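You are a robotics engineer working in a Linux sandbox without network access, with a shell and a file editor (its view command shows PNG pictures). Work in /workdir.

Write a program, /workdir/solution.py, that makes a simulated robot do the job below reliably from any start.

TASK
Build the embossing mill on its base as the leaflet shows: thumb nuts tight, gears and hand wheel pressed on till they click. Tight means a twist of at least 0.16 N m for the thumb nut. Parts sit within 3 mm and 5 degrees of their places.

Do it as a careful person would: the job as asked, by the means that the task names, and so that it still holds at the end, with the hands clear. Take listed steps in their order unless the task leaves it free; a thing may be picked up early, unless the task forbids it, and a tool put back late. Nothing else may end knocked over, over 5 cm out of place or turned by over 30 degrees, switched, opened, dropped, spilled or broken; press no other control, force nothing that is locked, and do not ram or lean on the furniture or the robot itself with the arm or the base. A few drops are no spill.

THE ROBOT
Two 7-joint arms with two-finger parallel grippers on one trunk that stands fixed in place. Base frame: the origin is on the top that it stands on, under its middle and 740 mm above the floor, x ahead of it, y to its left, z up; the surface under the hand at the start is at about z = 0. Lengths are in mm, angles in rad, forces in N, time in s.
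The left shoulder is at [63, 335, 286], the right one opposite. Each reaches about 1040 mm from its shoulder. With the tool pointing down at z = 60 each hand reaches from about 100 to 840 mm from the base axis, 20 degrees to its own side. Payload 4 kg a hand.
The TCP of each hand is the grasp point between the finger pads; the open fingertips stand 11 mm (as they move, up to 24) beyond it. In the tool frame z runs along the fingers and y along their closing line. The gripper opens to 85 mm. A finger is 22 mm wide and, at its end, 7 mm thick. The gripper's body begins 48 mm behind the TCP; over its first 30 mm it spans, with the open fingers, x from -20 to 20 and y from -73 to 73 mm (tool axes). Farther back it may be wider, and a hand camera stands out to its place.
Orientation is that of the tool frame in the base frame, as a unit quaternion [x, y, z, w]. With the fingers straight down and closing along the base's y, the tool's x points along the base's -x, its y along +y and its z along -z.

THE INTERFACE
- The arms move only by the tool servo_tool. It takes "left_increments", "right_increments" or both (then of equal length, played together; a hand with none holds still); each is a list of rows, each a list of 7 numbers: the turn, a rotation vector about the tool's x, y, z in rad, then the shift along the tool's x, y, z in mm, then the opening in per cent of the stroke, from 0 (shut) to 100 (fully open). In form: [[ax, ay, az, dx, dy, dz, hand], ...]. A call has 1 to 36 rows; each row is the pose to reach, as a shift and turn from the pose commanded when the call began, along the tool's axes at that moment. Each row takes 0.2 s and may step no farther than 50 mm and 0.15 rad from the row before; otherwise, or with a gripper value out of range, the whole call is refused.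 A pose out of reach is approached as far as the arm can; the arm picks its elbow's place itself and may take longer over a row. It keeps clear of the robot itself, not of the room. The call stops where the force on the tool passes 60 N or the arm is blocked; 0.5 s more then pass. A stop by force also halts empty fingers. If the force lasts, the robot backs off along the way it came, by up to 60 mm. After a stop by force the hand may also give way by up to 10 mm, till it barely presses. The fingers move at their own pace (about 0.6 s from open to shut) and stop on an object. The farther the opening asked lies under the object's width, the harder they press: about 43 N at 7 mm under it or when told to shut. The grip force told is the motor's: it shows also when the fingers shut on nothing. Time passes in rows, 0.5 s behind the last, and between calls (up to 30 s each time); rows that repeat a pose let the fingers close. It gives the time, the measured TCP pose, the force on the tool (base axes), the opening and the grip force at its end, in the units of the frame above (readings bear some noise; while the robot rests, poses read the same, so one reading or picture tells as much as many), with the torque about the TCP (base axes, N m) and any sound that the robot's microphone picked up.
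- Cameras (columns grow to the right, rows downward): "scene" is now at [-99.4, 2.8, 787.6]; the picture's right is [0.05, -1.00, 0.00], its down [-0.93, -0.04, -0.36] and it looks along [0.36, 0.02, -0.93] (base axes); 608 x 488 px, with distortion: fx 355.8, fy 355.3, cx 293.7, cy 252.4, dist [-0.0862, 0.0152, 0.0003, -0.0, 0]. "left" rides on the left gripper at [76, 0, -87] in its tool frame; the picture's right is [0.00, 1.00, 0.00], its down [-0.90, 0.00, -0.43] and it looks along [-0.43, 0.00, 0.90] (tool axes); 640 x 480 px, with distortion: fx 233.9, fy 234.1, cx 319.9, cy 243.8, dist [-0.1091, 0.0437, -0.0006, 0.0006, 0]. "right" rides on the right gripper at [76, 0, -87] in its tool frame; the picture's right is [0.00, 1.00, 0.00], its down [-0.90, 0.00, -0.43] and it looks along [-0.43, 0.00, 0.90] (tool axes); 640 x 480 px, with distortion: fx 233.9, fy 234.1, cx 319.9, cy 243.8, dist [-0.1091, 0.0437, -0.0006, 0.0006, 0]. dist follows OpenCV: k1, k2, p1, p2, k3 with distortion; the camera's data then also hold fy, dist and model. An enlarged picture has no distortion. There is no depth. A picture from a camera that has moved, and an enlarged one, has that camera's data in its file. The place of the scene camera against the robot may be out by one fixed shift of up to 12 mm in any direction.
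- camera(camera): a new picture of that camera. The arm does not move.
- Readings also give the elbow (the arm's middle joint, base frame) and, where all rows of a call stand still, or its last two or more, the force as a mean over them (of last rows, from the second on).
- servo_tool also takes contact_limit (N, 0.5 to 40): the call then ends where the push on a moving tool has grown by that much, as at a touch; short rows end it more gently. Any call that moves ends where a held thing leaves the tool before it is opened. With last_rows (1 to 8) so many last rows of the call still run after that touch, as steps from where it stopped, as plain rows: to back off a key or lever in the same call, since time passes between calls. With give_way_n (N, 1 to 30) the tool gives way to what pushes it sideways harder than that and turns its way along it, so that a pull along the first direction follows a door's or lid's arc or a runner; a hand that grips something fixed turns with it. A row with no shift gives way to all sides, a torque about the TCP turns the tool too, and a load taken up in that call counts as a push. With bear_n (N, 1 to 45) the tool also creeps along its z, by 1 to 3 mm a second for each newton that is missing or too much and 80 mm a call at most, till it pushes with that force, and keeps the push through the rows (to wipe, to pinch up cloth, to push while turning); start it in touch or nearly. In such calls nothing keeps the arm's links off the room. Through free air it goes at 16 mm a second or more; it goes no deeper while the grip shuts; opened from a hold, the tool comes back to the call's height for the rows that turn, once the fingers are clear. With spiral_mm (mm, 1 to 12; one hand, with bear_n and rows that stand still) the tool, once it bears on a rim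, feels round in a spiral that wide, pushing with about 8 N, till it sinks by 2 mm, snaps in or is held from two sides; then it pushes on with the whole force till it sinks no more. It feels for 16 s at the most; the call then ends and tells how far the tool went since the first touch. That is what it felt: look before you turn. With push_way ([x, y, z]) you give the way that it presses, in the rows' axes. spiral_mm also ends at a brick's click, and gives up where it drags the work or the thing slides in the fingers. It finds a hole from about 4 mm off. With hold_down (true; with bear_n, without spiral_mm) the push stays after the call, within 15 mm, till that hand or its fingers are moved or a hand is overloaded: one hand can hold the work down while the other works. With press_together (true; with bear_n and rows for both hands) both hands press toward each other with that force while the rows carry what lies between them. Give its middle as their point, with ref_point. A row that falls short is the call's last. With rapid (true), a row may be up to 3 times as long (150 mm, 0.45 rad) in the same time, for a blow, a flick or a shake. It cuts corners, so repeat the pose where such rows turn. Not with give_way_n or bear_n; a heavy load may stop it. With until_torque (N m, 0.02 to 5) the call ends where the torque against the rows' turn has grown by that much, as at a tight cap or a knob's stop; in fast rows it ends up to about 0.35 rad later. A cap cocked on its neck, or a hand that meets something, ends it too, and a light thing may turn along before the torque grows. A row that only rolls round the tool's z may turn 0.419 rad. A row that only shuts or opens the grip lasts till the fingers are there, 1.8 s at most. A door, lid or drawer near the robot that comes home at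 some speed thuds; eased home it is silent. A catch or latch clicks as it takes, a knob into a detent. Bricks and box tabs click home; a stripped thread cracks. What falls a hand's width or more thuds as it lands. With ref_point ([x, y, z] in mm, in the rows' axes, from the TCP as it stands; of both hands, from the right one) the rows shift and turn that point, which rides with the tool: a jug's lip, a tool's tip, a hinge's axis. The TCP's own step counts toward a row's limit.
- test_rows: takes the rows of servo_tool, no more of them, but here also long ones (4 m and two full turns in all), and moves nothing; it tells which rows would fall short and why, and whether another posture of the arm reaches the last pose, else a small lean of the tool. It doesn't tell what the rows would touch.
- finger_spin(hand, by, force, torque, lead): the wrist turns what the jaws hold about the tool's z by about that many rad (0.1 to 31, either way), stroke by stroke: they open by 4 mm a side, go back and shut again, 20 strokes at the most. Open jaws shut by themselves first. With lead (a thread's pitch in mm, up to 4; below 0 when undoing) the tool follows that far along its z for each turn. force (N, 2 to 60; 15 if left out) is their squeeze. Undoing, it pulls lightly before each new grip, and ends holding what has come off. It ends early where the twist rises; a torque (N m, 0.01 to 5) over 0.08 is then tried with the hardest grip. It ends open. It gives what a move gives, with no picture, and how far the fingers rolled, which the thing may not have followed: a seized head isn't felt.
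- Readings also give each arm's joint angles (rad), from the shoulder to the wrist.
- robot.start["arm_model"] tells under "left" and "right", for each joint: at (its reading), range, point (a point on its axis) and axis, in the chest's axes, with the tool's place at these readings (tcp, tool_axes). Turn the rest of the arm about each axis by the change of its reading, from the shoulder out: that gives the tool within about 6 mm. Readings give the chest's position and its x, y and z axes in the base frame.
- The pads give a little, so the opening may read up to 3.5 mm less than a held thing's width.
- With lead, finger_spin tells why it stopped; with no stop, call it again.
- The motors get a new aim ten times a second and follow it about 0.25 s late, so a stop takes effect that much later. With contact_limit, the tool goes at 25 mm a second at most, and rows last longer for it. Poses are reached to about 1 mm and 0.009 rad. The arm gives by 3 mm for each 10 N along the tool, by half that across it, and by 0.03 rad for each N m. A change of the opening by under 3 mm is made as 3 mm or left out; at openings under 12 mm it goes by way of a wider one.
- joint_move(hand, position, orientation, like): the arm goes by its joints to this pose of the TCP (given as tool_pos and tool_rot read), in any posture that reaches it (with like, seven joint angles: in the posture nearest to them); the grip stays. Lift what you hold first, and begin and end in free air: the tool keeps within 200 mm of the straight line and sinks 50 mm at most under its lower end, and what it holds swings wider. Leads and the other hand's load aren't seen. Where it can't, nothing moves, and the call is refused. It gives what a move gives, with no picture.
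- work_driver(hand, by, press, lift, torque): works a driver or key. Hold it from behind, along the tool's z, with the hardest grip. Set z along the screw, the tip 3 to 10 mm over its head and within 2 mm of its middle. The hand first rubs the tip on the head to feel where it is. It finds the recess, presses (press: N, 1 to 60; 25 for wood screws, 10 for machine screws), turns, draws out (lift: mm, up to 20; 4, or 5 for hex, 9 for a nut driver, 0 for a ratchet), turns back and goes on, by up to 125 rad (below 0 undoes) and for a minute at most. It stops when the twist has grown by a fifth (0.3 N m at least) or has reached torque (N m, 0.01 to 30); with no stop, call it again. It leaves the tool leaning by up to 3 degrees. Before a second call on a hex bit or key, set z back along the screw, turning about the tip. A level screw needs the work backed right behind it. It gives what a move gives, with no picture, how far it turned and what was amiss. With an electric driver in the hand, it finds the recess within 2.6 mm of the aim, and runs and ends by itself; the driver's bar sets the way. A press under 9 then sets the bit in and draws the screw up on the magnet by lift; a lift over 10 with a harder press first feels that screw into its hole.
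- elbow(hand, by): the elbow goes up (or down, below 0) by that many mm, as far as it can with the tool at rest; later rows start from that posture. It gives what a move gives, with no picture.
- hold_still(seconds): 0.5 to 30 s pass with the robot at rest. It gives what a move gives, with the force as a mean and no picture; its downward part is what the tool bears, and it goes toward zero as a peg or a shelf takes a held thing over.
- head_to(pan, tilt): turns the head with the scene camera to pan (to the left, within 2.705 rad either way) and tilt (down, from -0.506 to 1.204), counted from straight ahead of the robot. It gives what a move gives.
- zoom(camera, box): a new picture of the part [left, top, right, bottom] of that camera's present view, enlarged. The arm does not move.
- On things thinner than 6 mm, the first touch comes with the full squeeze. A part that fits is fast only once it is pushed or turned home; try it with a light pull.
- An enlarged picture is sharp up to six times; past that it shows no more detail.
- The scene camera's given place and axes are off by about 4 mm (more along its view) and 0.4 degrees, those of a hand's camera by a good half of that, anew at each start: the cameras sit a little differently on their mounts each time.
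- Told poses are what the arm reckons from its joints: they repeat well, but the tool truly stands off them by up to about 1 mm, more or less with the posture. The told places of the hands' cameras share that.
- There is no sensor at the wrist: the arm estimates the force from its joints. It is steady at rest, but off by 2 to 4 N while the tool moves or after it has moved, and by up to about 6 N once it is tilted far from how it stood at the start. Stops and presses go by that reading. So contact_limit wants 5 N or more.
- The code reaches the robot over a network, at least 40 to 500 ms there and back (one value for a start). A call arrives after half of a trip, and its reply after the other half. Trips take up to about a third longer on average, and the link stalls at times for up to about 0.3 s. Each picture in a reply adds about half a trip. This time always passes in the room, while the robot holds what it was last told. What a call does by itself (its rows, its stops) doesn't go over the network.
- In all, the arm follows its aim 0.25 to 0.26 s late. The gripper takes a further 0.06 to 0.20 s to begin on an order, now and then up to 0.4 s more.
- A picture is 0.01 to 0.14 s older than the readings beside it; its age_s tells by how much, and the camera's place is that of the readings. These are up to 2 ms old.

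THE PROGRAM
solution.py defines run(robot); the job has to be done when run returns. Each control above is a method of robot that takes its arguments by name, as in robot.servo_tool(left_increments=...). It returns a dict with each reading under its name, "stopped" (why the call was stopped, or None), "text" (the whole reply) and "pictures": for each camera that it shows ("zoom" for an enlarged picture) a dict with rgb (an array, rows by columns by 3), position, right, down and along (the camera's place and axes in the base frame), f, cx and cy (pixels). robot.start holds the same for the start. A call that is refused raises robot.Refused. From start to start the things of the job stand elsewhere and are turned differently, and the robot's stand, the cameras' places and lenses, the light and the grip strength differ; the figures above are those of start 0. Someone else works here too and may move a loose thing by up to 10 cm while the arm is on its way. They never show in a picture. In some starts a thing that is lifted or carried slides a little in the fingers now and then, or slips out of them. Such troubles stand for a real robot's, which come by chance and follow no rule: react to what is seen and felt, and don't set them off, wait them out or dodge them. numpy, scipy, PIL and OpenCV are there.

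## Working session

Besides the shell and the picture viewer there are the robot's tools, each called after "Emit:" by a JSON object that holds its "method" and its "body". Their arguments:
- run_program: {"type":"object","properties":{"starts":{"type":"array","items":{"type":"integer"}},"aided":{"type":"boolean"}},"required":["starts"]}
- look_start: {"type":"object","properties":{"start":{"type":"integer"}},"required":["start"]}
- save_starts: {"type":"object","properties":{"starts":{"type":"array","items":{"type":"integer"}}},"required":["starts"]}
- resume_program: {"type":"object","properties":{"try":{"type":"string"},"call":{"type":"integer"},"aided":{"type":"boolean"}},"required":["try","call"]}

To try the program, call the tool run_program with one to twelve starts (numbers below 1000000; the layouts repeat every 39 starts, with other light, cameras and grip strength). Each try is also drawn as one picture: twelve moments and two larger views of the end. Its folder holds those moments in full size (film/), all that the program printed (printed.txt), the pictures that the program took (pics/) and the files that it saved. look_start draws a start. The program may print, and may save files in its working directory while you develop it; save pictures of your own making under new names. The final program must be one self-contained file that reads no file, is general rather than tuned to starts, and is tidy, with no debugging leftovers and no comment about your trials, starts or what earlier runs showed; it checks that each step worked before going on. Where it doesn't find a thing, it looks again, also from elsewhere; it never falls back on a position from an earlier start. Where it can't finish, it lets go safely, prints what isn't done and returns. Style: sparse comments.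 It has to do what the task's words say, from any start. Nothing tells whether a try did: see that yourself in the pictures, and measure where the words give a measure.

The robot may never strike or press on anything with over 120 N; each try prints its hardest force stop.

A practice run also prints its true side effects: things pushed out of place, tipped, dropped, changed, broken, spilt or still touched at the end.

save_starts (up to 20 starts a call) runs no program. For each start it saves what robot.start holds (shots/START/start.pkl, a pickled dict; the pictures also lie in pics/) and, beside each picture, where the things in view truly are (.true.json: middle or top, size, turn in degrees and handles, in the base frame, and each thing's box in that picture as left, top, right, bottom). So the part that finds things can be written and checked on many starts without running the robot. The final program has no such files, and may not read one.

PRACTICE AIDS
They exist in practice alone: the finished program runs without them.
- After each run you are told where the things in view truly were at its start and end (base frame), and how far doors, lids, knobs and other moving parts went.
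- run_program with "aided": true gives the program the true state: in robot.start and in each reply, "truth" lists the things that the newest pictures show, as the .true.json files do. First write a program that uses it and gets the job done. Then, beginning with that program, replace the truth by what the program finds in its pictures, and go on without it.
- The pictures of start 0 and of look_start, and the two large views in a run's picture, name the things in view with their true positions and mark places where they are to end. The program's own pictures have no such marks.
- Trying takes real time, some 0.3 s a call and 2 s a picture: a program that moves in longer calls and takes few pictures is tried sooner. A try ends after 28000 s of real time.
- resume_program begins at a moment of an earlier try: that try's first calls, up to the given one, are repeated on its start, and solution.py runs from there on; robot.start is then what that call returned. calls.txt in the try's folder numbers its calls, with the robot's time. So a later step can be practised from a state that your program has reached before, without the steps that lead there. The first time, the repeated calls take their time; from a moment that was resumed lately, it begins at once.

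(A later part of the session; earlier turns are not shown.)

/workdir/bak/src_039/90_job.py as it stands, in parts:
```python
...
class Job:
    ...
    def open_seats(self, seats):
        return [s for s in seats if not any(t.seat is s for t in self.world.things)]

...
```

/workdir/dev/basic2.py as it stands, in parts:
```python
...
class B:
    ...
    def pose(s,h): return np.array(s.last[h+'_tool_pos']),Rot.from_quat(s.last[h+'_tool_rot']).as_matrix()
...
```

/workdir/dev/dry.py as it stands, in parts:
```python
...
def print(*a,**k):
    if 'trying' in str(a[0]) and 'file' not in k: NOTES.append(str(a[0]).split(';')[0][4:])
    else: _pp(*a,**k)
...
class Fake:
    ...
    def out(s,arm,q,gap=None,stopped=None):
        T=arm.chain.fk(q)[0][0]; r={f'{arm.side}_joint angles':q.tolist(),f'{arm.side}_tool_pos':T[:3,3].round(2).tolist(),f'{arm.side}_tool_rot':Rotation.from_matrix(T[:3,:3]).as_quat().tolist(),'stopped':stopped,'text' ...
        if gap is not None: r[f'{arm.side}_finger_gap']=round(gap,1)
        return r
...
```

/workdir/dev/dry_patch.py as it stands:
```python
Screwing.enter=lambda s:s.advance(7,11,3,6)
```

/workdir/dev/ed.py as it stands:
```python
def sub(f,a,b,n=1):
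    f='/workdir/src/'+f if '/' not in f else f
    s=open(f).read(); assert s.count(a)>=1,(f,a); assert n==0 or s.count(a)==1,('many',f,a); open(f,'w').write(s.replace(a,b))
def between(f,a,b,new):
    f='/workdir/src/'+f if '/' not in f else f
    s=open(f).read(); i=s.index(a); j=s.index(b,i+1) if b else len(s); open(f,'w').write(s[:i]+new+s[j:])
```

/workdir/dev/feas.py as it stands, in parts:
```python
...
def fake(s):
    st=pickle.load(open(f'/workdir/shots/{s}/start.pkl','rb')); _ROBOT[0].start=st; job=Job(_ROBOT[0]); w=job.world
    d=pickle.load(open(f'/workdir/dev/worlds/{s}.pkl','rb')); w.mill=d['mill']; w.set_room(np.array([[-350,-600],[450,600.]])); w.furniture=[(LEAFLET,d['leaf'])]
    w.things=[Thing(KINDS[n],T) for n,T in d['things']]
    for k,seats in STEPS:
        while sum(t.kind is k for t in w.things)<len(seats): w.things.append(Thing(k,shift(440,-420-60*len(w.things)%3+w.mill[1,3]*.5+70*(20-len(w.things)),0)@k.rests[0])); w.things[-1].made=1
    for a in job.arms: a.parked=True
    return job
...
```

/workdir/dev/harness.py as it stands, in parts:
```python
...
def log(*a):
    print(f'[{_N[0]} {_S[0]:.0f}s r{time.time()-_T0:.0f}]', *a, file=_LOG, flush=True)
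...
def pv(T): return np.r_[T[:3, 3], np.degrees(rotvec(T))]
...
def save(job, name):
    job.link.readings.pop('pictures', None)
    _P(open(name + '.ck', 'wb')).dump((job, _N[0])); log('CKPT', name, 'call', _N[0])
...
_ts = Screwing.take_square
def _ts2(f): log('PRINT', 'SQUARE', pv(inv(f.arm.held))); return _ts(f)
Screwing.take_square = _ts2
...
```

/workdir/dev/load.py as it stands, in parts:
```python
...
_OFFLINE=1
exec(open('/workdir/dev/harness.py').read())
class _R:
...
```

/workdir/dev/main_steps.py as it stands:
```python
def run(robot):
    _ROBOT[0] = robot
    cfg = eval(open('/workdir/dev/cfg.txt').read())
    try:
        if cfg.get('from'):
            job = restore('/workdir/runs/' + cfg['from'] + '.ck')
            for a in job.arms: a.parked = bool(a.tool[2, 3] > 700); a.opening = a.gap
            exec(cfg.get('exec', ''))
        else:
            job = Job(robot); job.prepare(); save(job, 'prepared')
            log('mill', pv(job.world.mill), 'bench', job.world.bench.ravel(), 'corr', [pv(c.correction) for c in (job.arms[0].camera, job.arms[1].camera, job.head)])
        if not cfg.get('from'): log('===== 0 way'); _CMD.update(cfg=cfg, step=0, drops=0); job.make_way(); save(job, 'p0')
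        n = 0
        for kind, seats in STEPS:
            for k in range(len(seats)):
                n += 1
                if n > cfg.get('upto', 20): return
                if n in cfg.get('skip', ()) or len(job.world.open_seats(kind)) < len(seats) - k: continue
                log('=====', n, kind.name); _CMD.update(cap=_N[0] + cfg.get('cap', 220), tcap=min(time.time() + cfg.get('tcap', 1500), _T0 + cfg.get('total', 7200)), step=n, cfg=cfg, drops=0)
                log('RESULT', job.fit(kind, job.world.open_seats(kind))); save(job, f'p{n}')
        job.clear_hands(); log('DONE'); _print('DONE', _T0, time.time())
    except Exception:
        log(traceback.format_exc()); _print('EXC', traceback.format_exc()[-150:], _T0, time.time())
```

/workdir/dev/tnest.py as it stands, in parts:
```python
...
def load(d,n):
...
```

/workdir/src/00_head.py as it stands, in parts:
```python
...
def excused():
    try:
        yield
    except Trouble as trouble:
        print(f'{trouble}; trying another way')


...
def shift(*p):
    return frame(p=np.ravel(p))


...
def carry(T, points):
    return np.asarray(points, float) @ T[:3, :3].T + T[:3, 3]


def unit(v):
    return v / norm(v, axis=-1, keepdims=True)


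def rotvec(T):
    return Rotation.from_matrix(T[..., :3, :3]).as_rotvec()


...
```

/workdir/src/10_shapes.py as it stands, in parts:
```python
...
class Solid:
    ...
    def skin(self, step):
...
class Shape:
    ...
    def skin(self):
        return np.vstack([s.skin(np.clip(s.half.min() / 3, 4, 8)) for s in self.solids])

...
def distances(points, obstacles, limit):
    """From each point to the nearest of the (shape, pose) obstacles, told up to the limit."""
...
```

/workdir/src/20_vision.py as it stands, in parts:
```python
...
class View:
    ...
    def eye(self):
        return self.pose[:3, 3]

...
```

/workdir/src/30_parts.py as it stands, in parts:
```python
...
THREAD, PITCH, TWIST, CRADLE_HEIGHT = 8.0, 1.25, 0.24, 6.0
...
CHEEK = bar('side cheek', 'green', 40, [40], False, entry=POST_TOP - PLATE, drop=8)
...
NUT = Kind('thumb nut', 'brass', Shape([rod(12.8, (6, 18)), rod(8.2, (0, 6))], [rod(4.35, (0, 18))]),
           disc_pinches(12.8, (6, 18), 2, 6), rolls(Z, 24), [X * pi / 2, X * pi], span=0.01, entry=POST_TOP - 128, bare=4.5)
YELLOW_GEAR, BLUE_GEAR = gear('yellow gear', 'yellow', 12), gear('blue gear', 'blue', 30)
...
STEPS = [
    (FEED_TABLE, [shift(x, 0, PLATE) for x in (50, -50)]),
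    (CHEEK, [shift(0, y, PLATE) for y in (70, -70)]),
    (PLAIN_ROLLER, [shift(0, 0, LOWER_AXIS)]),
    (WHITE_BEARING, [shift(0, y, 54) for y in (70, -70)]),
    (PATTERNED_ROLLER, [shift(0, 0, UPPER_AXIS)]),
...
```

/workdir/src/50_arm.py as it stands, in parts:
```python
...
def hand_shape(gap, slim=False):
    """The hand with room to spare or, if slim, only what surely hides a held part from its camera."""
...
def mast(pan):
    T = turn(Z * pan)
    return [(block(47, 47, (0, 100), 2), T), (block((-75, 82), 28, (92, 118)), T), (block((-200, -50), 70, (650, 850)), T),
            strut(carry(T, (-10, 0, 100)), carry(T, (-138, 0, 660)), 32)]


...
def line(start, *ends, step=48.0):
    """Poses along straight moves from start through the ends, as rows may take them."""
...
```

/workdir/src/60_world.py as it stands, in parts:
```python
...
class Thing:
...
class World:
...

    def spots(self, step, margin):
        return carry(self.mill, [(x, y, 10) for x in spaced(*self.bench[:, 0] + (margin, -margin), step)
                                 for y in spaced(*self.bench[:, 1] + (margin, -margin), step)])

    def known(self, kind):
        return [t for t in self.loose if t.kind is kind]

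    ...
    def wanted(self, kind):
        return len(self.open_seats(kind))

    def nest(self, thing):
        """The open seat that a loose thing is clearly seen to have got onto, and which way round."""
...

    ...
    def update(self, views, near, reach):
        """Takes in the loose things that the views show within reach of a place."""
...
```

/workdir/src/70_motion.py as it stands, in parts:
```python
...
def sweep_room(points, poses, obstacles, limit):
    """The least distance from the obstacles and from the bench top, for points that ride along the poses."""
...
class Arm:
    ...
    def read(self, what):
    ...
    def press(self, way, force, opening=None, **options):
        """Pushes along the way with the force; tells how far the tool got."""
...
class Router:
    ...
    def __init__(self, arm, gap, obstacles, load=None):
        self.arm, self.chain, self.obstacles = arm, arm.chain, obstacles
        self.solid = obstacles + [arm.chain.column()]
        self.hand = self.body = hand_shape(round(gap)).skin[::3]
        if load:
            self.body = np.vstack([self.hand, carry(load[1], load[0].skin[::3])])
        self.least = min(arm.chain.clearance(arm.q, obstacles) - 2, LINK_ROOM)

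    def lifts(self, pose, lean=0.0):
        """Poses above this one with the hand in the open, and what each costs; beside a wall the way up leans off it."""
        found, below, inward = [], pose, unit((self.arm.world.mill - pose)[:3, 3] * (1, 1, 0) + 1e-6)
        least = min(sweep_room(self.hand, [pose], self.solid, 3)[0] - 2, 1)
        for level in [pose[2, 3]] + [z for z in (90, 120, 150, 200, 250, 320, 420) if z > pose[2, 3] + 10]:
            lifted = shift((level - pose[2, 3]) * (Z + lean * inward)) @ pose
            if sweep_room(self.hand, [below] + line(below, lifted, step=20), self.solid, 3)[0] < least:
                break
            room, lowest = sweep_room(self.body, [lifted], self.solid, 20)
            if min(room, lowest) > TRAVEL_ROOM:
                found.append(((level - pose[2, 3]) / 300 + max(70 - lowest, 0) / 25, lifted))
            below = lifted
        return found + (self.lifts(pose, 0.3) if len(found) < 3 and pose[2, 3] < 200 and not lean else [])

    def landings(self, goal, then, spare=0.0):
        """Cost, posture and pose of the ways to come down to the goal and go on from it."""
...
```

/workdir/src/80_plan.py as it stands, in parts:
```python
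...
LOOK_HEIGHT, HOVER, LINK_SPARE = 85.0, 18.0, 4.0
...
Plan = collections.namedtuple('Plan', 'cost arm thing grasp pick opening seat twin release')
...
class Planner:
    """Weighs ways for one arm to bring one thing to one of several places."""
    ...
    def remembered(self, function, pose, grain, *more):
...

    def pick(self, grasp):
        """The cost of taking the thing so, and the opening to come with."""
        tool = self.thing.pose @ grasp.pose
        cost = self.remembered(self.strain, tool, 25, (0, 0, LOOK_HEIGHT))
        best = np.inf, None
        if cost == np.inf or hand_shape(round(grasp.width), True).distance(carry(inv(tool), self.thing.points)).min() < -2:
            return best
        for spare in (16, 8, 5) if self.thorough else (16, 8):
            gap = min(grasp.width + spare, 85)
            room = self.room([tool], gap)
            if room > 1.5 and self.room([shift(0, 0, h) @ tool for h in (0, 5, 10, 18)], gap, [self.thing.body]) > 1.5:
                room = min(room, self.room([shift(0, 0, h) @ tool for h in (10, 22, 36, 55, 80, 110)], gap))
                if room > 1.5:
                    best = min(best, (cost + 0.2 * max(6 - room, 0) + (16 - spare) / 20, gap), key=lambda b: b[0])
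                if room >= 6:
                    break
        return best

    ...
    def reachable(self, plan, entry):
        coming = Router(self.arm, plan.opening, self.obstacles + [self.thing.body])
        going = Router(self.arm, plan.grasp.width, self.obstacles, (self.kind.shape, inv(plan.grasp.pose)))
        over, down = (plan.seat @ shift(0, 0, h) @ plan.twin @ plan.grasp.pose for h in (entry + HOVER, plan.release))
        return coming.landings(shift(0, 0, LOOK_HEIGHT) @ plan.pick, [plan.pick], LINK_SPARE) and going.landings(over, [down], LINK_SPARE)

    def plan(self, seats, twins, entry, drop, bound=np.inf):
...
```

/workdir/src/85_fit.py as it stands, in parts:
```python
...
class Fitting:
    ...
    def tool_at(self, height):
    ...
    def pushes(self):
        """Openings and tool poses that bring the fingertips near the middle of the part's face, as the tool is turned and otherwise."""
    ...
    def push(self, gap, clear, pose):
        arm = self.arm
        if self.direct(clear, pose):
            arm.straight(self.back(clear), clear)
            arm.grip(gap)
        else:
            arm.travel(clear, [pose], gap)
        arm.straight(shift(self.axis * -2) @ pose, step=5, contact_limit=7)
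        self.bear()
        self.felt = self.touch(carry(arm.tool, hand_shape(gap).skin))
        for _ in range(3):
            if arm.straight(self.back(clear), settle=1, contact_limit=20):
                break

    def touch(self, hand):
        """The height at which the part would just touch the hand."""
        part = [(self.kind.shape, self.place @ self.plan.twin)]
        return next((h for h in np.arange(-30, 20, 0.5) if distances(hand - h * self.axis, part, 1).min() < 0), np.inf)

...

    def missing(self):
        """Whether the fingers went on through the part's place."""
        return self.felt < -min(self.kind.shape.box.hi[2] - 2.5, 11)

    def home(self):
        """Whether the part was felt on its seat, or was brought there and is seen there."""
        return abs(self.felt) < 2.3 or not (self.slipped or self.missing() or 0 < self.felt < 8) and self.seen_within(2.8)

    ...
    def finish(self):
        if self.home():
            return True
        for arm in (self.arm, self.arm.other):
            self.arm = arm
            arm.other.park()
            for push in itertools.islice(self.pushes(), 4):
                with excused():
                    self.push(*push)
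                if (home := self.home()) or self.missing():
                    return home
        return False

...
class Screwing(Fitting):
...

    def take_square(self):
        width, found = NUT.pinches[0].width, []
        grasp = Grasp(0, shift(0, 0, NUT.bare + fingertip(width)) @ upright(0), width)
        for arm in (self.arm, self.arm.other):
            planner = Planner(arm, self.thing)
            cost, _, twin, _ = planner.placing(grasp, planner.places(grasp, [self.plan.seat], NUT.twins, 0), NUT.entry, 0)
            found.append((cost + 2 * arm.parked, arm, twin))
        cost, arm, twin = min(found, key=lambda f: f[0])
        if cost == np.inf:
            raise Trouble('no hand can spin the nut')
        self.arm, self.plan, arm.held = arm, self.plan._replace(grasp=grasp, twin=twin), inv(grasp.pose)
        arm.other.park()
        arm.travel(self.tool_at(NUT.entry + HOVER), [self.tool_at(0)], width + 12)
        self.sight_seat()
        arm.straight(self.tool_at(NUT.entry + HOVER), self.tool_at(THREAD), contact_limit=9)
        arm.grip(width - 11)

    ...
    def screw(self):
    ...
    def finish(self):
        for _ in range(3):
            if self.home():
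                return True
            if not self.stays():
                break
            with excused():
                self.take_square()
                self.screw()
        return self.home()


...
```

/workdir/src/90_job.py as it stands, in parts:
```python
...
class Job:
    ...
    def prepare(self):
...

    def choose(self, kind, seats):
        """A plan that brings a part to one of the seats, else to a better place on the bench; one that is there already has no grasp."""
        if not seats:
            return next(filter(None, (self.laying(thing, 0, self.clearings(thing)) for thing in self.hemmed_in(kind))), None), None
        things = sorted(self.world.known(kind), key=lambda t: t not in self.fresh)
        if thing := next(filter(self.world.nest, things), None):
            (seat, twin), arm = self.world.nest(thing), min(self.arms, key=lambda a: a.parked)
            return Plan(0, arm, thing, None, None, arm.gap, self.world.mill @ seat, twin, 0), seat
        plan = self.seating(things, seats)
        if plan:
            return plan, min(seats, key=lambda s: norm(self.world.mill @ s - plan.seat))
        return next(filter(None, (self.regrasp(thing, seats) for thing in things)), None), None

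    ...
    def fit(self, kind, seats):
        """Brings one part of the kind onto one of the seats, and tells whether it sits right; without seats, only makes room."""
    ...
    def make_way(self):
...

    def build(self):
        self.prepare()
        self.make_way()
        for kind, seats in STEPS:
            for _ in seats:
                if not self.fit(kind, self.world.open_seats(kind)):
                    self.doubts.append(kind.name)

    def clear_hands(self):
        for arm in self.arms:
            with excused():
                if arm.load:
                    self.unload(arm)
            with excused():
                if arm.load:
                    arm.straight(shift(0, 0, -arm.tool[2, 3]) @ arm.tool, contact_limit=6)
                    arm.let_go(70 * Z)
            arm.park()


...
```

```bash
cd /workdir && cat > /tmp/e.py <<'EOF'
exec(open('dev/ed.py').read())
# the part's own way up
sub('80_plan.py', '''    def pick(self, grasp):
        """The cost of taking the thing so, and the opening to come with."""
        tool = self.thing.pose @ grasp.pose
        cost = self.remembered(self.strain, tool, 25, (0, 0, LOOK_HEIGHT))
''', '''    def overhung(self, pose):
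        """Whether the thing would catch on something as it is lifted."""
        room = distances(carry(pose, self.kind.shape.skin) + np.arange(0, 130, 6)[:, None, None] * Z, self.solid, 3).min(1)
        return room.min() < min(room[0], 2) - 1.5

    def pick(self, grasp):
        """The cost of taking the thing so, and the opening to come with."""
        tool = self.thing.pose @ grasp.pose
        cost = np.inf if self.remembered(self.overhung, self.thing.pose, 1) else self.remembered(self.strain, tool, 25, (0, 0, LOOK_HEIGHT))
''')
sub('70_motion.py', '''        least = min(sweep_room(self.hand, [pose], self.solid, 3)[0] - 2, 1)
''', '''        limits = [(points, min(sweep_room(points, [pose], self.solid, 3)[0] - spare, 1)) for points, spare in ((self.hand, 2), (self.body, 3.5))]
''')
sub('70_motion.py', '''            if sweep_room(self.hand, [below] + line(below, lifted, step=20), self.solid, 3)[0] < least:
''', '''            if any(sweep_room(points, [below] + line(below, lifted, step=20), self.solid, 3)[0] < least for points, least in limits):
''')
# rub round on a part that stays high
sub('85_fit.py', "        self.felt = self.touch(carry(arm.tool, hand_shape(gap).skin))\n", "        self.felt = self.touch()\n")
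between('85_fit.py', "    def touch(self, hand):", "    def missing(self):", '''    def touch(self):
        """The height at which the part would just touch the hand."""
        hand, part = carry(self.arm.tool, hand_shape(round(self.arm.opening)).skin), [(self.kind.shape, self.place @ self.plan.twin)]
        return next((h for h in np.arange(-30, 20, 0.5) if distances(hand - h * self.axis, part, 1).min() < 0), np.inf)

    def bear(self):
        """Pushes, and rubs round on a part that hangs on an edge."""
        self.arm.press(-self.axis, 10)
        if self.touch() > 2.3:
            self.arm.press(-self.axis, 12, spiral_mm=3)

''')
sub('85_fit.py', "return abs(self.felt) < 2.3 or not", "return -3.2 < self.felt < 2.3 or not")
sub('85_fit.py', "itertools.islice(self.pushes(), 4)", "itertools.islice(self.pushes(), 3)")
# second pass over the nuts
sub('85_fit.py', "    def take_square(self):\n", "    def take_square(self, height):\n")
sub('85_fit.py', "self.tool_at(NUT.entry + HOVER), self.tool_at(THREAD), contact_limit=9)", "self.tool_at(NUT.entry + HOVER), self.tool_at(height), contact_limit=9)")
sub('85_fit.py', '''                self.take_square()
                self.screw()
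        return self.home()
''', '''                self.take_square(THREAD)
                self.screw()
        return self.home()

    def retighten(self):
        with excused():
            self.take_square(THREAD / 3)
            self.screw()
        return self.finish()
''')
sub('90_job.py', '''            (seat, twin), arm = self.world.nest(thing), min(self.arms, key=lambda a: a.parked)
            return Plan(0, arm, thing, None, None, arm.gap, self.world.mill @ seat, twin, 0), seat
''', '''            return self.in_place(thing, *self.world.nest(thing))
''')
sub('90_job.py', '''    def choose(self, kind, seats):
''', '''    def in_place(self, thing, seat, twin):
        """The plan, without a grasp, for a thing that is on its seat already, and that seat."""
        arm = min(self.arms, key=lambda a: a.parked)
        return Plan(0, arm, thing, None, None, arm.gap, self.world.mill @ seat, twin, 0), seat

    def choose(self, kind, seats):
''')
sub('90_job.py', '''        """A plan that brings a part to one of the seats, else to a better place on the bench; one that is there already has no grasp."""''',
 '''        """A plan that brings a part to one of the seats, else to a better place on the bench."""''')
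between('90_job.py', "    def build(self):", "    def clear_hands(self):", '''    def retighten(self):
        """Goes over the nuts once more, since the stack may have settled under the first ones."""
        nuts = [t for t in self.world.things if t.kind is NUT and t.seat is not None]
        return [Screwing(*self.in_place(nut, nut.seat, np.eye(4))).retighten() for nut in nuts]

    def build(self):
        self.prepare()
        self.make_way()
        for kind, seats in STEPS:
            home = [self.fit(kind, self.world.open_seats(kind)) for _ in seats]
            self.doubts += [kind.name for good in (self.retighten() if kind is NUT else home) if not good]

''')
sub('dev/harness.py', "def _ts2(f): log('PRINT', 'SQUARE', pv(inv(f.arm.held))); return _ts(f)", "def _ts2(f, h): log('PRINT' if h > 5 else '', 'SQUARE', h); return _ts(f, h)")
sub('dev/main_steps.py', "        job.clear_hands()", '''            if kind is NUT and job.world.wanted(YELLOW_GEAR) and not cfg.get('noretight'): log('===== 17b again'); _CMD.update(cap=_N[0] + 200); r = job.retighten(); log('RESULT', all(r), r); save(job, 'p17b')
        job.clear_hands()''')
EOF
python3 /tmp/e.py && grep -n "arm.held\|self.arm.held" src/85_fit.py | head -20; cat dev/dry.py | head -60
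```

```text
18:        return (inv(self.place) @ self.arm.tool @ self.arm.held @ inv(self.plan.twin))[2, 3]
21:        return self.place @ shift(0, 0, height) @ self.plan.twin @ inv(self.arm.held)
72:        plan, grasp, drop = self.plan, self.plan.grasp._replace(pose=inv(self.arm.held)), self.kind.drop + 3
209:        grasp = inv(self.arm.held)
223:        self.arm, self.plan, arm.held = arm, self.plan._replace(grasp=grasp, twin=twin), inv(grasp.pose)
# kinematic dry run of the whole job on a layout
exec(open('/workdir/dev/feas.py').read().split("if __name__")[0])
import io, random
VERB='-v' in sys.argv
if not VERB: _LOG=io.StringIO()
_pp=print
def print(*a,**k):
    if 'trying' in str(a[0]) and 'file' not in k: NOTES.append(str(a[0]).split(';')[0][4:])
    else: _pp(*a,**k)
NOTES=[]
class Fake:
    class Refused(Exception): pass
    def __init__(s,job): s.job=job; s.rows=0; s.notes=[]; s.width=None
    def out(s,arm,q,gap=None,stopped=None):
        T=arm.chain.fk(q)[0][0]; r={f'{arm.side}_joint angles':q.tolist(),f'{arm.side}_tool_pos':T[:3,3].round(2).tolist(),f'{arm.side}_tool_rot':Rotation.from_matrix(T[:3,:3]).as_quat().tolist(),'stopped':stopped,'text':'','time_s':s.rows*0.2}
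        if gap is not None: r[f'{arm.side}_finger_gap']=round(gap,1)
        return r
    def servo_tool(s,left_increments=None,right_increments=None,**o):
        arm=s.job.arms[left_increments is None]; rows=np.array(left_increments or right_increments); q=arm.q[None]; T0=arm.tool; stopped=None; track=[]
        for r in rows:
            G=T0@frame(Rotation.from_rotvec(r[:3]).as_matrix(),r[3:6]); A=arm.chain.fk(q)[0][0]
            for t in (0.5,1):
                q,miss=arm.chain.reach(q,between(A,G,t))
            if (q>arm.chain.hi).any() or (q<arm.chain.lo).any() or miss[0]>3: stopped='limit'; q=np.clip(q,arm.chain.lo,arm.chain.hi); s.notes.append('LIMIT'); break
            track.append(q[0]); s.rows+=1
        s.rows+=3
        if track:
            c=arm.chain.clearance(np.array(track),arm.obstacles()).min()
            if c<3: s.notes.append(f'link{c:.0f}')
        gap=rows[-1,6]*0.85
        if s.width and gap<s.width-3 and (arm.load is not None or len(rows)==1): gap=s.width
        return s.out(arm,q[0],gap,stopped)
    def joint_move(s,hand,position,orientation,like):
        arm=s.job.arms[hand=='right']; s.notes.append('JM'); return s.out(arm,np.array(like))
    def finger_spin(s,hand,**k):
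        arm=s.job.arms[hand=='right']; return s.out(arm,arm.q,38,'twist')
    def elbow(s,hand,by):
        arm=s.job.arms[hand=='right']; q=arm.q[None]; T=arm.tool; s.rows+=8; s.notes.append('e')
        for _ in range(60):
            _,P,A=arm.chain.fk(q); J=np.c_[np.cross(A[0],T[:3,3]-P[0])/300,A[0]].T; n=np.linalg.svd(J)[2][-1]*0.04
            c=[arm.chain.reach(q+k*n,T)[0] for k in (1,-1)]; z=[arm.chain.fk(x)[1][0,3,2] for x in c]; k=int(np.argmax(z))
            if z[k]<P[0,3,2]+0.05 or arm.chain.margin(c[k])[0]<0: break
            q=c[k]
        return s.out(arm,q[0])
Arm.look=lambda *a,**k:None
LOST=[]
_fo=World.forget
def _fo2(w,t):
    if t in w.things: LOST.append(t)
    _fo(w,t)
World.forget=_fo2
def _insp(self,arm,place,radius=120,stray=None):
    w=self.world; old=[t for t in w.loose+LOST if norm((t.middle-place)[:2])<radius]; self.fresh=[copy.copy(t) for t in old]
    LOST[:]=[t for t in LOST if t not in old]; w.things=[t for t in w.things if t not in old]+self.fresh
    for t in self.fresh: t.score=1.5; t.pose=shift(0,0,(t.kind.rests[t.kind.rest_of(t.pose)]@np.r_[t.kind.shape.mid,1])[2]-t.middle[2])@t.pose
    return self.fresh
Arm.look_round=lambda *a:[]
def _srch(self,kind,last,count=1):
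    for a in self.arms: a.park()
    self.world.things+=LOST; LOST.clear(); NOTES.append('search')
```

```bash
cd /workdir && cat > /tmp/e.py <<'EOF'
exec(open('dev/ed.py').read())
sub('85_fit.py', "hand_shape(round(self.arm.opening)).skin)", "hand_shape(round(self.arm.gap)).skin)")
sub('70_motion.py', '''        self.hand = self.body = hand_shape(round(gap)).skin[::3]
        if load:
            self.body = np.vstack([self.hand, carry(load[1], load[0].skin[::3])])
''', '''        self.hand = hand_shape(round(gap)).skin[::3]
        self.pieces = [self.hand, carry(load[1], load[0].skin[::3])] if load else [self.hand]
        self.body = np.vstack(self.pieces)
''')
sub('70_motion.py', "for points, spare in ((self.hand, 2), (self.body, 3.5))]", "for points, spare in zip(self.pieces, (2, 3.5))]")
sub('70_motion.py', '"""Poses above this one with the hand in the open,', '"""Poses above this one with hand and load in the open,')
EOF
python3 /tmp/e.py; sed -n 60,140p dev/dry.py; cat dev/feas.py | head -50
```

```text
    self.world.things+=LOST; LOST.clear(); NOTES.append('search')
Job.search=_srch
def FINDPUSH(s):
    p=next(s.pushes(),None)
    if p is None: NOTES.append("NOPUSH")
    elif angle(p[2],s.arm.tool)>0.05: NOTES.append("otherpush"); s.arm.travel(p[1],[p[2]],p[0])
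Fitting.home=lambda s:True; Fitting.seen_within=lambda s,h:True; Clicking.home=lambda s:(FINDPUSH(s),True)[1]
Job.inspect=_insp; Arm.sight_load=lambda s:0.8; Fitting.sight_seat=lambda s:None; Fitting.offset=lambda s:(0.8,np.eye(4))
exec(open('/workdir/dev/dry_patch.py').read())
_ch=Job.choose
def _ch2(self,*a):
    r=_ch(self,*a); self.link.robot.width=r[0] and r[0].grasp.width; self.lastplan=r; return r
Job.choose=_ch2
def dry(s,prep=None):
    N0=_N[0]; LOST.clear(); job=fake(s); w=job.world; f=job.link.robot=Fake(job); out=[]; T0=time.time()
    for t in w.things: t.score=1.3
    for a in job.arms: a.parked=False
    try:
        for arm in reversed(job.arms): job.use(arm); n=len(list(job.circle(arm,0))); out.append(f'c{n}')
        job.arms[0].park()
    except Trouble as e: out.append(f'**prep {e}**')
    out+=f.notes; f.notes=[]
    if prep: prep(job)
    t0=time.time(); job.set_down=lambda p:(out.append('EARLY '+p.thing.kind.name),Job.set_down(job,p)); job.make_way(); out.append(f'way{time.time()-t0:.0f}s')
    for kind,seats in STEPS:
        for _ in seats:
            t0=time.time(); r0=f.rows; n=[0]; sd=job.set_down
            def sd2(p): n[0]+=1; Job.set_down(job,p)
            job.set_down=sd2
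            try:
                job.fit(kind,job.open_seats(seats)); p=job.lastplan[0]; tilt=np.degrees(np.arccos(np.clip(-(p.seat@p.twin@p.grasp.pose)[2,2],-1,1)))
                out.append(f'{kind.name.split()[0][:4]}:{p.arm.side[0]}'+(f't{tilt:.0f}' if tilt>1 else '')+(f'r{p.release:.0f}' if p.release else '')+'+'*n[0])
            except (Trouble,Hopeless) as e:
                w.things+=LOST; LOST.clear(); th=[t for t in w.loose if t.kind is kind][0]; out.append(f'**{kind.name}{"(made)"*hasattr(th,"made")} {th.middle[:2].round()} {e}**')
                if VERB: traceback.print_exc()
                th.seat=job.open_seats(seats)[0]; th.pose=w.mill@th.seat
                for a in job.arms: a.load=None
            f.notes+=NOTES; NOTES.clear()
            if f.notes: out[-1]+='['+','.join(f.notes)+']'; f.notes=[]
            if time.time()-t0>8: out[-1]+=f'({time.time()-t0:.0f}s)'
    print(s,f'{time.time()-T0:.0f}s {f.rows*0.2:.0f}sim {_N[0]-N0}calls',' '.join(out),flush=True)
if __name__=='__main__':
    for s in [int(a) for a in sys.argv[1:] if a[0]!='-']: dry(s)
exec(open('/workdir/dev/load.py').read())
KINDS={k.name:k for k,_ in STEPS}
def fake(s):
    st=pickle.load(open(f'/workdir/shots/{s}/start.pkl','rb')); _ROBOT[0].start=st; job=Job(_ROBOT[0]); w=job.world
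    d=pickle.load(open(f'/workdir/dev/worlds/{s}.pkl','rb')); w.mill=d['mill']; w.set_room(np.array([[-350,-600],[450,600.]])); w.furniture=[(LEAFLET,d['leaf'])]
    w.things=[Thing(KINDS[n],T) for n,T in d['things']]
    for k,seats in STEPS:
        while sum(t.kind is k for t in w.things)<len(seats): w.things.append(Thing(k,shift(440,-420-60*len(w.things)%3+w.mill[1,3]*.5+70*(20-len(w.things)),0)@k.rests[0])); w.things[-1].made=1
    for a in job.arms: a.parked=True
    return job
if __name__=='__main__':
  for s in map(int,sys.argv[1:]):
    job=fake(s); w=job.world; out=[]; T0=time.time(); last=None
    for kind,seats in STEPS:
        for seat in seats:
            t0=time.time(); best=None
            for arm in sorted(job.arms,key=lambda a:a is not last):
                for th in [t for t in w.loose if t.kind is kind]:
                    extra=0.5*(arm is not last)
                    p=Planner(arm,th).plan([w.mill@seat],kind.twins,kind.entry,kind.drop,(best.cost if best else np.inf)-extra,centred=kind is NUT)
                    if p: best=p._replace(cost=p.cost+extra)
            if best is None:
                th=[t for t in w.loose if t.kind is kind][0]; out.append(f'**{kind.name}{"(made)"*hasattr(th,"made")} {th.middle[:2].round()} {time.time()-t0:.0f}s**'); th.pose=w.mill@seat
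            else:
                th=best.thing; last=best.arm; T=th.pose@best.grasp.pose; tilt=np.degrees(np.arccos(-T[2,2]))
                out.append(f'{kind.name.split()[0][:4]}:{best.arm.side[0]}{best.cost:.1f}'+(f't{tilt:.0f}' if tilt>1 else '')+(f'r{best.release:.0f}' if best.release else '')+(f'({time.time()-t0:.0f}s)' if time.time()-t0>5 else ''))
                th.pose=best.seat@best.twin
            th.seat=seat
    print(s,f'{time.time()-T0:.0f}s',' '.join(out),flush=True)
```

```bash
cd /workdir && sed -i 's/job.open_seats(seats)/w.open_seats(kind)/g; s/self.link.robot.width=r\[0\] and r\[0\].grasp.width/self.link.robot.width=r[0] and r[0].grasp and r[0].grasp.width/' dev/dry.py && cat > dev/tover.py <<'EOF'
exec(open('/workdir/dev/feas.py').read().split("if __name__")[0])
for s in range(39):
    job=fake(s); w=job.world; now=w.things; out=[]
    for kind,_ in STEPS:
        earlier = dict(itertools.takewhile(lambda step: step[0] is not kind, STEPS))
        w.things=[t for t in now if t.kind not in earlier]+[Thing(k,w.mill@seat) for k in earlier for seat in earlier[k]]
        for t in w.known(kind):
            if Planner(job.arms[0],t).overhung(t.pose): out.append((kind.name,carry(inv(w.mill),t.middle).round(),hasattr(t,'made')))
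    if out: print(s,out)
EOF
time OMP_NUM_THREADS=1 python3 dev/tover.py; time OMP_NUM_THREADS=1 python3 dev/dry.py 19 2>&1 | tail -5
```

```text
5 [('top bridge', array([ 200., -407.,   16.]), False)]
7 [('top bridge', array([ 177., -248.,   16.]), False)]
13 [('top bridge', array([ 158., -289.,   16.]), False)]
16 [('top bridge', array([  96., -311.,   16.]), False)]
18 [('side cheek', array([-187.,  183.,   20.]), False)]
19 [('thumb nut', array([  -8., -109.,    9.]), False)]
21 [('top bridge', array([ 236., -304.,   16.]), False)]
25 [('side cheek', array([-143.,  -96.,   20.]), False)]
30 [('top bridge', array([ 137., -273.,   16.]), False)]
35 [('thumb nut', array([   6., -124.,    9.]), False)]
19 80s 544sim 385calls c3 c4 EARLY black bearing EARLY thumb nut way24s feed:l feed:l side:r side:lt53r7 plai:lr18 whit:r whit:rt10 patt:r blac:rr10 blac:lr10 pres:l pres:l top:r thum:r thum:r thum:rt10 thum:rt37 yell:rt77 blue:rt69 hand:rt65
real	0m1.438s
user	0m0.845s
sys	0m0.112s

real	1m20.038s
user	1m18.617s
sys	0m1.362s
```

```bash
cd /workdir && cat >> dev/tover.py <<'EOF'
            if Planner(job.arms[0],t).overhung(t.pose):
                P=Planner(job.arms[0],t)
                for i,ob in enumerate(P.solid):
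                    r=distances(t.points+np.arange(0,130,6)[:,None,None]*Z,[ob],3).min(1)
                    if r.min()<0.5: print('   ',i,len(P.solid),[(x.kind.name,hasattr(x,'made')) for x in w.things if x.pose is ob[1]],ob[0].box.half,ob[1][:3,3].round(),r.round(1))
EOF
python3 - <<'EOF'
s=open('/workdir/dev/tover.py').read().split('\n')
i=[k for k,l in enumerate(s) if l.startswith('    if out')][0]
l=s.pop(i); s.append(l); open('/workdir/dev/tover.py','w').write('\n'.join(s)+'\n')
EOF
OMP_NUM_THREADS=1 python3 dev/tover.py; grep -n "def mast" -A22 src/50_arm.py
```

```text
    16 32 [('yellow gear', True)] [21.18 21.24  6.  ] [ 440. -370.    0.] [-4. -6.  0.  3.  3.  3.  3.  3.  3.  3.  3.  3.  3.  3.  3.  3.  3.  3.  3.  3.  3.  3.]
5 [('top bridge', array([ 200., -407.,   16.]), False)]
    16 32 [('hand wheel', True)] [27.84 27.92 20.  ] [ 440. -445.    0.] [-4.  -6.  -6.  -2.  -4.9 -4.9 -4.   2.   3.   3.   3.   3.   3.   3.   3.   3.   3.   3.   3.   3.   3.   3. ]
7 [('top bridge', array([ 177., -248.,   16.]), False)]
    16 32 [('yellow gear', True)] [21.18 21.24  6.  ] [ 440. -320.    0.] [-4. -6.  0.  3.  3.  3.  3.  3.  3.  3.  3.  3.  3.  3.  3.  3.  3.  3.  3.  3.  3.  3.]
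13 [('top bridge', array([ 158., -289.,   16.]), False)]
    15 32 [('yellow gear', True)] [21.18 21.24  6.  ] [ 440. -325.    0.] [-4. -6.  0.  3.  3.  3.  3.  3.  3.  3.  3.  3.  3.  3.  3.  3.  3.  3.  3.  3.  3.  3.]
    16 32 [('hand wheel', True)] [27.84 27.92 20.  ] [ 440. -395.    0.] [-4. -6. -6.  0.  3.  3.  3.  3.  3.  3.  3.  3.  3.  3.  3.  3.  3.  3.  3.  3.  3.  3.]
16 [('top bridge', array([  96., -311.,   16.]), False)]
    5 32 [] [78.5 28.  13. ] [0. 0. 0.] [  3.   3.   3.   3.   3.   3.   3.   3.   3.  -2.  -8. -12. -12. -12. -12. -12. -12. -12. -10.  -4.   2.   3.]
18 [('side cheek', array([-187.,  183.,   20.]), False)]
    20 32 [('plain roller', False)] [16.25 98.   16.21] [248. -40.  54.] [ 3.   3.   3.   3.   3.   1.5 -4.  -2.2 -4.3 -4.3  1.5  3.   3.   3.   3.   3.   3.   3.   3.   3.   3.   3. ]
19 [('thumb nut', array([  -8., -109.,    9.]), False)]
    16 33 [('yellow gear', True)] [21.18 21.24  6.  ] [ 440. -445.    0.] [-4. -6.  0.  3.  3.  3.  3.  3.  3.  3.  3.  3.  3.  3.  3.  3.  3.  3.  3.  3.  3.  3.]
    17 33 [('blue gear', True)] [21.18 21.24  6.  ] [ 440. -515.    0.] [-4. -6.  0.  3.  3.  3.  3.  3.  3.  3.  3.  3.  3.  3.  3.  3.  3.  3.  3.  3.  3.  3.]
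21 [('top bridge', array([ 236., -304.,   16.]), False)]
    5 32 [] [78.5 28.  13. ] [0. 0. 0.] [ 3.   3.   3.   3.   3.   3.   3.   3.   3.  -2.  -6.7 -6.7 -6.7 -6.7 -6.7 -6.7 -6.7 -6.7 -6.7 -4.   2.   3. ]
25 [('side cheek', array([-143.,  -96.,   20.]), False)]
    16 32 [('yellow gear', True)] [21.18 21.24  6.  ] [ 440. -445.    0.] [-4. -6.  0.  3.  3.  3.  3.  3.  3.  3.  3.  3.  3.  3.  3.  3.  3.  3.  3.  3.  3.  3.]
30 [('top bridge', array([ 137., -273.,   16.]), False)]
    20 32 [('plain roller', False)] [16.25 98.   16.21] [298. -90.  54.] [ 3.   3.   3.   3.   3.   1.6 -0.8 -0.8 -0.8  1.6  3.   3.   3.   3.   3.   3.   3.   3.   3.   3.   3.   3. ]
35 [('thumb nut', array([   6., -124.,    9.]), False)]
27:def mast(pan):
28-    T = turn(Z * pan)
29-    return [(block(47, 47, (0, 100), 2), T), (block((-75, 82), 28, (92, 118)), T), (block((-200, -50), 70, (650, 850)), T),
30-            strut(carry(T, (-10, 0, 100)), carry(T, (-138, 0, 660)), 32)]
31-
32-
33-def zyz(R):
34-    """Both sets of angles about z, y and z that make up each rotation."""
35-    a = np.c_[np.arctan2(R[:, 1, 2], R[:, 0, 2]), np.arccos(np.clip(R[:, 2, 2], -1, 1)), np.arctan2(R[:, 2, 1], -R[:, 2, 0])]
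36-    return a, a * (1, -1, 1) + (pi, 0, pi)
37-
38-
39-class Chain:
40-    """An arm's kinematics; joint angles come in rows."""
41-
42-    def __init__(self, model, chest):
43-        self.at, (self.lo, self.hi) = np.array(model['at']), np.array(model['range']).T
44-        self.point, axis = carry(chest, model['point']), unit(np.array(model['axis'])) @ chest[:3, :3].T
45-        self.axis, self.cross = axis, np.array([np.cross(np.eye(3), a) for a in axis])
46-        self.tool = chest @ frame(Rotation.from_matrix(np.array(model['tool_axes']).T).as_matrix(), model['tcp'])
47-        upright, P, A = (a[0] for a in self.fk(np.zeros(7)))
48-        self.upright, self.sign = upright[:3, :3], np.sign(A.sum(1))
49-        self.shoulder = np.r_[P[0, :2], P[1, 2]]
```

```bash
cd /workdir && cat > /tmp/e.py <<'EOF'
exec(open('dev/ed.py').read())
between('80_plan.py', "    def overhung(self, pose):", "    def pick(self, grasp):", '''    def overhung(self, pose):
        """Whether the thing would catch on something whichever way it is lifted."""
        ways = np.arange(0, 130, 6)[:, None, None, None] * self.arm.world.ways_up(pose)[:, None]
        room = distances(carry(pose, self.kind.shape.skin) + ways, self.solid, 3).min(2)
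        return (room.min(0) < np.minimum(room[0], 2) - 1.5).all()

''')
sub('60_world.py', '''    def spots(self, step, margin):''', '''    def ways_up(self, pose):
        """Straight up, and leaning toward the mill, which leads off the walls and the mast."""
        return np.array([Z, Z + 0.3 * unit((self.mill - pose)[:3, 3] * (1, 1, 0) + 1e-6)])

    def spots(self, step, margin):''')
sub('70_motion.py', '''    def lifts(self, pose, lean=0.0):
        """Poses above this one with hand and load in the open, and what each costs; beside a wall the way up leans off it."""
        found, below, inward = [], pose, unit((self.arm.world.mill - pose)[:3, 3] * (1, 1, 0) + 1e-6)
''', '''    def lifts(self, pose, lean=0):
        """Poses above this one with hand and load in the open, and what each costs."""
        found, below, way = [], pose, self.arm.world.ways_up(pose)[lean]
''')
sub('70_motion.py', "shift((level - pose[2, 3]) * (Z + lean * inward)) @ pose", "shift((level - pose[2, 3]) * way) @ pose")
sub('70_motion.py', "self.lifts(pose, 0.3)", "self.lifts(pose, 1)")
sub('80_plan.py', '''        return coming.landings(shift(0, 0, LOOK_HEIGHT) @ plan.pick, [plan.pick], LINK_SPARE) and going.landings(over, [down], LINK_SPARE)''',
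'''        above = shift(0, 0, LOOK_HEIGHT) @ plan.pick
        return coming.landings(above, [plan.pick], LINK_SPARE) and going.lifts(plan.pick) and going.landings(over, [down], LINK_SPARE)''')
EOF
python3 /tmp/e.py; OMP_NUM_THREADS=1 python3 dev/tover.py | grep -v "^    \|bridge"; (OMP_NUM_THREADS=1 python3 dev/dry.py 18 35 3 10 > /tmp/d1.txt 2>&1 & OMP_NUM_THREADS=1 python3 dev/dry.py 25 0 29 33 > /tmp/d2.txt 2>&1; wait); cat /tmp/d1.txt /tmp/d2.txt
```

```text
18 [('side cheek', array([-187.,  183.,   20.]), False)]
19 [('thumb nut', array([  -8., -109.,    9.]), False)]
25 [('side cheek', array([-143.,  -96.,   20.]), False)]
35 [('thumb nut', array([   6., -124.,    9.]), False)]
18 82s 516sim 351calls c4 c4 EARLY side cheek way4s feed:l feed:l side:l side:l(26s) plai:rr18 whit:r whit:l patt:lt10 blac:lr10 blac:lr10 pres:l pres:r top:r thum:r thum:r thum:rt20 thum:rt20 yell:rt90(9s) blue:rt74 hand:rt73
35 48s 534sim 368calls c4 c4 EARLY thumb nut way3s feed:l feed:l side:l side:l plai:lr21 whit:lt20 whit:lt37 patt:l blac:lr10 blac:lt10r12 pres:l pres:l top:r thum:r thum:l thum:l thum:l yell:rt80 blue:rt66(8s) hand:rt71
3 41s 475sim 337calls c4 c4 way1s feed:l feed:lt10 side:l side:lt53r7 plai:lr21 whit:r whit:rt20 patt:r blac:rr10 blac:lr10 pres:l pres:l top:r thum:r thum:rt10 thum:rt10 thum:rt10 yell:rt81 blue:rt80 hand:rt76
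10 59s 547sim 386calls c4 c4 way1s feed:l feed:l side:l side:l plai:lr18(12s) whit:r whit:lt10 patt:l blac:lr10 blac:rr10 pres:l pres:lt29 top:l thum:l thum:lt10 thum:lt10 thum:lt20 yell:rt81(9s) blue:rt71 hand:rt71
25 134s 502sim 337calls c4 c4 way10s feed:r feed:l side:lt53r7(38s) side:l(28s) plai:lr21 whit:r whit:lt20 patt:l blac:lt20r11 blac:rt20r11 pres:r pres:l top:r thum:r thum:l(9s) thum:l thum:lt20(12s) yell:lt37 blue:lt37 hand:lt37
0 74s 542sim 403calls c4 c4 way1s feed:r feed:rt10r1 side:r side:r+ plai:rr21(9s) whit:l whit:l(9s) patt:l blac:rr10 blac:lt10r12 pres:lt10 pres:r top:r thum:l thum:l thum:lt10 thum:r yell:rt90 blue:rt81(8s) hand:rt73
29 42s 434sim 305calls c4 c4 way0s feed:l feed:lt20 side:l side:l plai:lr21 whit:rt20 whit:lt37 patt:l blac:lr10 blac:lr10 pres:l pres:l top:l thum:l thum:l thum:l thum:lt10 yell:lt45 blue:lt45 hand:lt45
33 50s 512sim 367calls c4 c4 EARLY side cheek way9s feed:l feed:lt10 side:r side:lt53r7 plai:lr21 whit:r whit:l patt:l blac:lt20r11 blac:rt37r5 pres:l pres:l top:l thum:l thum:l thum:l thum:l yell:lt62 blue:lt48 hand:lt53
```

```bash
cd /workdir && cat > dev/tover2.py <<'EOF'
exec(open('/workdir/dev/feas.py').read().split("if __name__")[0])
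for s in (18,25):
    job=fake(s); w=job.world
    for t in w.known(CHEEK):
        P=Planner(job.arms[0],t)
        if P.overhung(t.pose):
            ways = np.arange(0, 130, 6)[:, None, None, None] * w.ways_up(t.pose)[:, None]
            print(s,t.middle,np.degrees(rotvec(t.pose)),w.mast[1][1][:2,0]); print(distances(t.points+ways,P.solid,9).min(2).T.round(0))
            print(carry(inv(w.mast[1][1]),carry(t.pose,t.kind.shape.corners))[::2])
EOF
OMP_NUM_THREADS=1 python3 dev/tover2.py; grep -n "side cheek" runs/043_start220/log.txt | head -8 | cut -c1-250 | sed 's/np.float64//g'; dev/l 043_start220 114 135 150
```

```text
18 [110.  -9.  20.] [ 0.  0. 14.] [ 0.96 -0.29]
[[  9.   9.   9.   9.   9.   9.   9.   9.   4.  -2.  -8. -12. -12. -12. -12. -12. -12. -12. -10.  -4.   2.   8.]
 [  9.   9.   9.   9.   9.   9.   9.   9.   4.  -1.   1.   2.   4.   6.   7.   9.   9.   9.   9.   9.   9.   9.]]
[[ 76.96  -6.78   0.  ]
 [ 66.69  10.38   0.  ]
 [149.04  36.36   0.  ]
 [138.77  53.52   0.  ]]
25 [104. -36.  20.] [  0.   0. -39.] [0.98 0.22]
[[ 9.  9.  9.  9.  9.  9.  9.  9.  4. -2. -7. -7. -7. -7. -7. -7. -7. -7. -7. -4.  2.  8.]
 [ 9.  9.  9.  9.  9.  9.  9.  9.  4. -2. -3. -4. -2. -1.  1.  3.  5.  6.  8.  9.  9.  9.]]
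[[ 59.65 -31.24   0.  ]
 [ 75.35 -18.85   0.  ]
 [111.69 -97.18   0.  ]
 [127.39 -84.79   0.  ]]
54:[53 82s r236] update 19  [('feed table', 280.4, 205.9, 27.4, 126, 'r0t0', 1.7), ('side cheek', 59.9, 194.1, 19.9, 11, 'r0t0', 1.7), ('black bearing', 158.4, 261.9, 8.9, 80, 'r0t0', 1.69), ('thumb nut', 325.6, -206.5, 9.0, 0, 'r0t0', 1.67), ('hand 
137:[96 177s r383] ===== 3 side cheek
138:[96 177s r389] choose ('side cheek', 'left', 3.35, 'grasp', array([   0.01,    0.  ,   53.58,   -0.  , -179.99,   -0.  ]), 'tilt', 0, 'open', (36.0), 'rel', 0.0, array([  0., -70.,  14.])) (6.4s)
143:[100 183s r399] update 17  [('side cheek', 104.1, -35.3, 19.9, 141, 'r0t0', 1.83)]
144:[100 183s r400] choose ('side cheek', 'left', 2.1, 'grasp', array([ -0.01,  -0.  ,  53.59,  -0.  , 179.98,  -0.  ]), 'tilt', 0, 'open', (36.0), 'rel', 0.0, array([  0., -70.,  14.])) (0.9s)
164:[114 206s r444] offset ('side cheek', 0.87, array([-0.81, -0.31, -0.72,  0.22, -0.31,  0.  ])) (1.3s)
167:[114 206s r444] ===== 4 side cheek
168:[114 206s r447] choose ('side cheek', 'left', 6.97, 'grasp', array([ -7.61,  -0.  ,  53.28,   0.  , 126.99,  -0.  ]), 'tilt', 53, 'open', (36.0), 'rel', 7.0, array([ 0., 70., 14.])) (3.8s)
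114 offset ('side cheek', 0.87, ([-0.81, -0.31, -0.72, 0.22, -0.31, 0. ])) (1.3s)
114 RESULT True
114 CKPT p3 call 114
114 ===== 4 side cheek
114 choose ('side cheek', 'left', 6.97, 'grasp', ([ -7.61, -0. , 53.28, 0. , 126.99, -0. ]), 'tilt', 53, 'open', (36.0), 'rel', 7.0, ([ 0., 70., 14.])
115 sv left 1 {'cl': 40} [246.3, -9.7, 216.3] gap 35.5 F [0.1, 0.3, 1.8]  
116 sv left 12 {} [272.8, -30.3, 488.2] gap 35.5 F [-0.7, -1.5, 0.7]  
117 sv left 17 {} [142.9, 71.2, 660.5] gap 35.5 F [-1.9, -3.1, 0.5]  
118 sv left 14 {} [-0.1, 251.2, 352.2] gap 35.5 F [-1.3, 1.6, 0.5]  
119 sv left 5 {} [28.3, 209.0, 239.7] gap 35.5 F [-1.2, 1.6, 1.0]  
120 sv left 3 {} [43.3, 197.7, 185.0] gap 35.5 F [-0.5, 1.0, 0.5]  
121 sv left 2 {} [52.2, 193.4, 149.2] gap 35.5 F [-0.6, 2.0, 0.7]  
122 sv left 3 {} [52.7, 192.3, 138.4] gap 35.5 F [-0.2, 1.1, 0.7]  
123 update 16 [('side cheek', 61.5, 195.9, 20.0, 11, 'r0t0', 1.67), ('white bearing', 119.8, 104.8, 19.5, 20, 'r0t0', 1.41), ('black bearing', 160.5, 
123 choose ('side cheek', 'left', 5.47, 'grasp', ([ -7.61, 0. , 53.28, 0. , 126.99, -0. ]), 'tilt', 53, 'open', (36.0), 'rel', 7.0, ([ 0., 70., 14.]))
124 sv left 2 {} [54.4, 194.6, 76.4] gap 35.5 F [-0.3, 1.8, 0.9]  
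125 sv left 1 {'cl': 9} [53.9, 194.2, 53.6] gap 35.5 F [-1.0, 0.3, 0.8]  
126 sv left 1 {'cl': 40} [53.8, 194.2, 53.6] gap 20.0 F [-0.5, 0.0, 2.0]  
127 sight_load 0.73 moved [-1.53 0.72 0.97] [ 0.09 -0.56 0.07] at [20.47 0.72 27.08]
128 sv left 2 {} [53.2, 194.0, 117.5] gap 20.0 F [-0.6, 0.9, -2.3]  
129 sv left 2 {} [46.7, 185.5, 162.3] gap 20.0 F [-0.1, 2.2, -1.9]  
130 sv left 15 {} [48.8, 182.2, 400.4] gap 20.0 F [-1.4, -0.6, -1.2]  
131 sv left 6 {} [133.3, 107.1, 321.5] gap 20.0 F [-1.2, 1.0, -1.1]  
132 sv left 8 {} [256.2, 132.3, 214.7] gap 20.0 F [-1.1, -1.4, 0.3]  
133 sight_load 0.79 moved [ 0.12 -1.94 -0.46] [-0.05 0.2 -0.39] at [20.59 -1.22 26.62]
134 sight_seat (([ 0.19, -0.06, 1.04, 0.02, -0.04, -0.04]), 'part', ([ -0.15, 2.87, 147.19, 0.2 , 0.07, 0.37])) (1.6s)
135 sv left 3 {} [255.9, 129.8, 202.3] gap 20.0 F [-1.2, -1.6, -0.2]  
```

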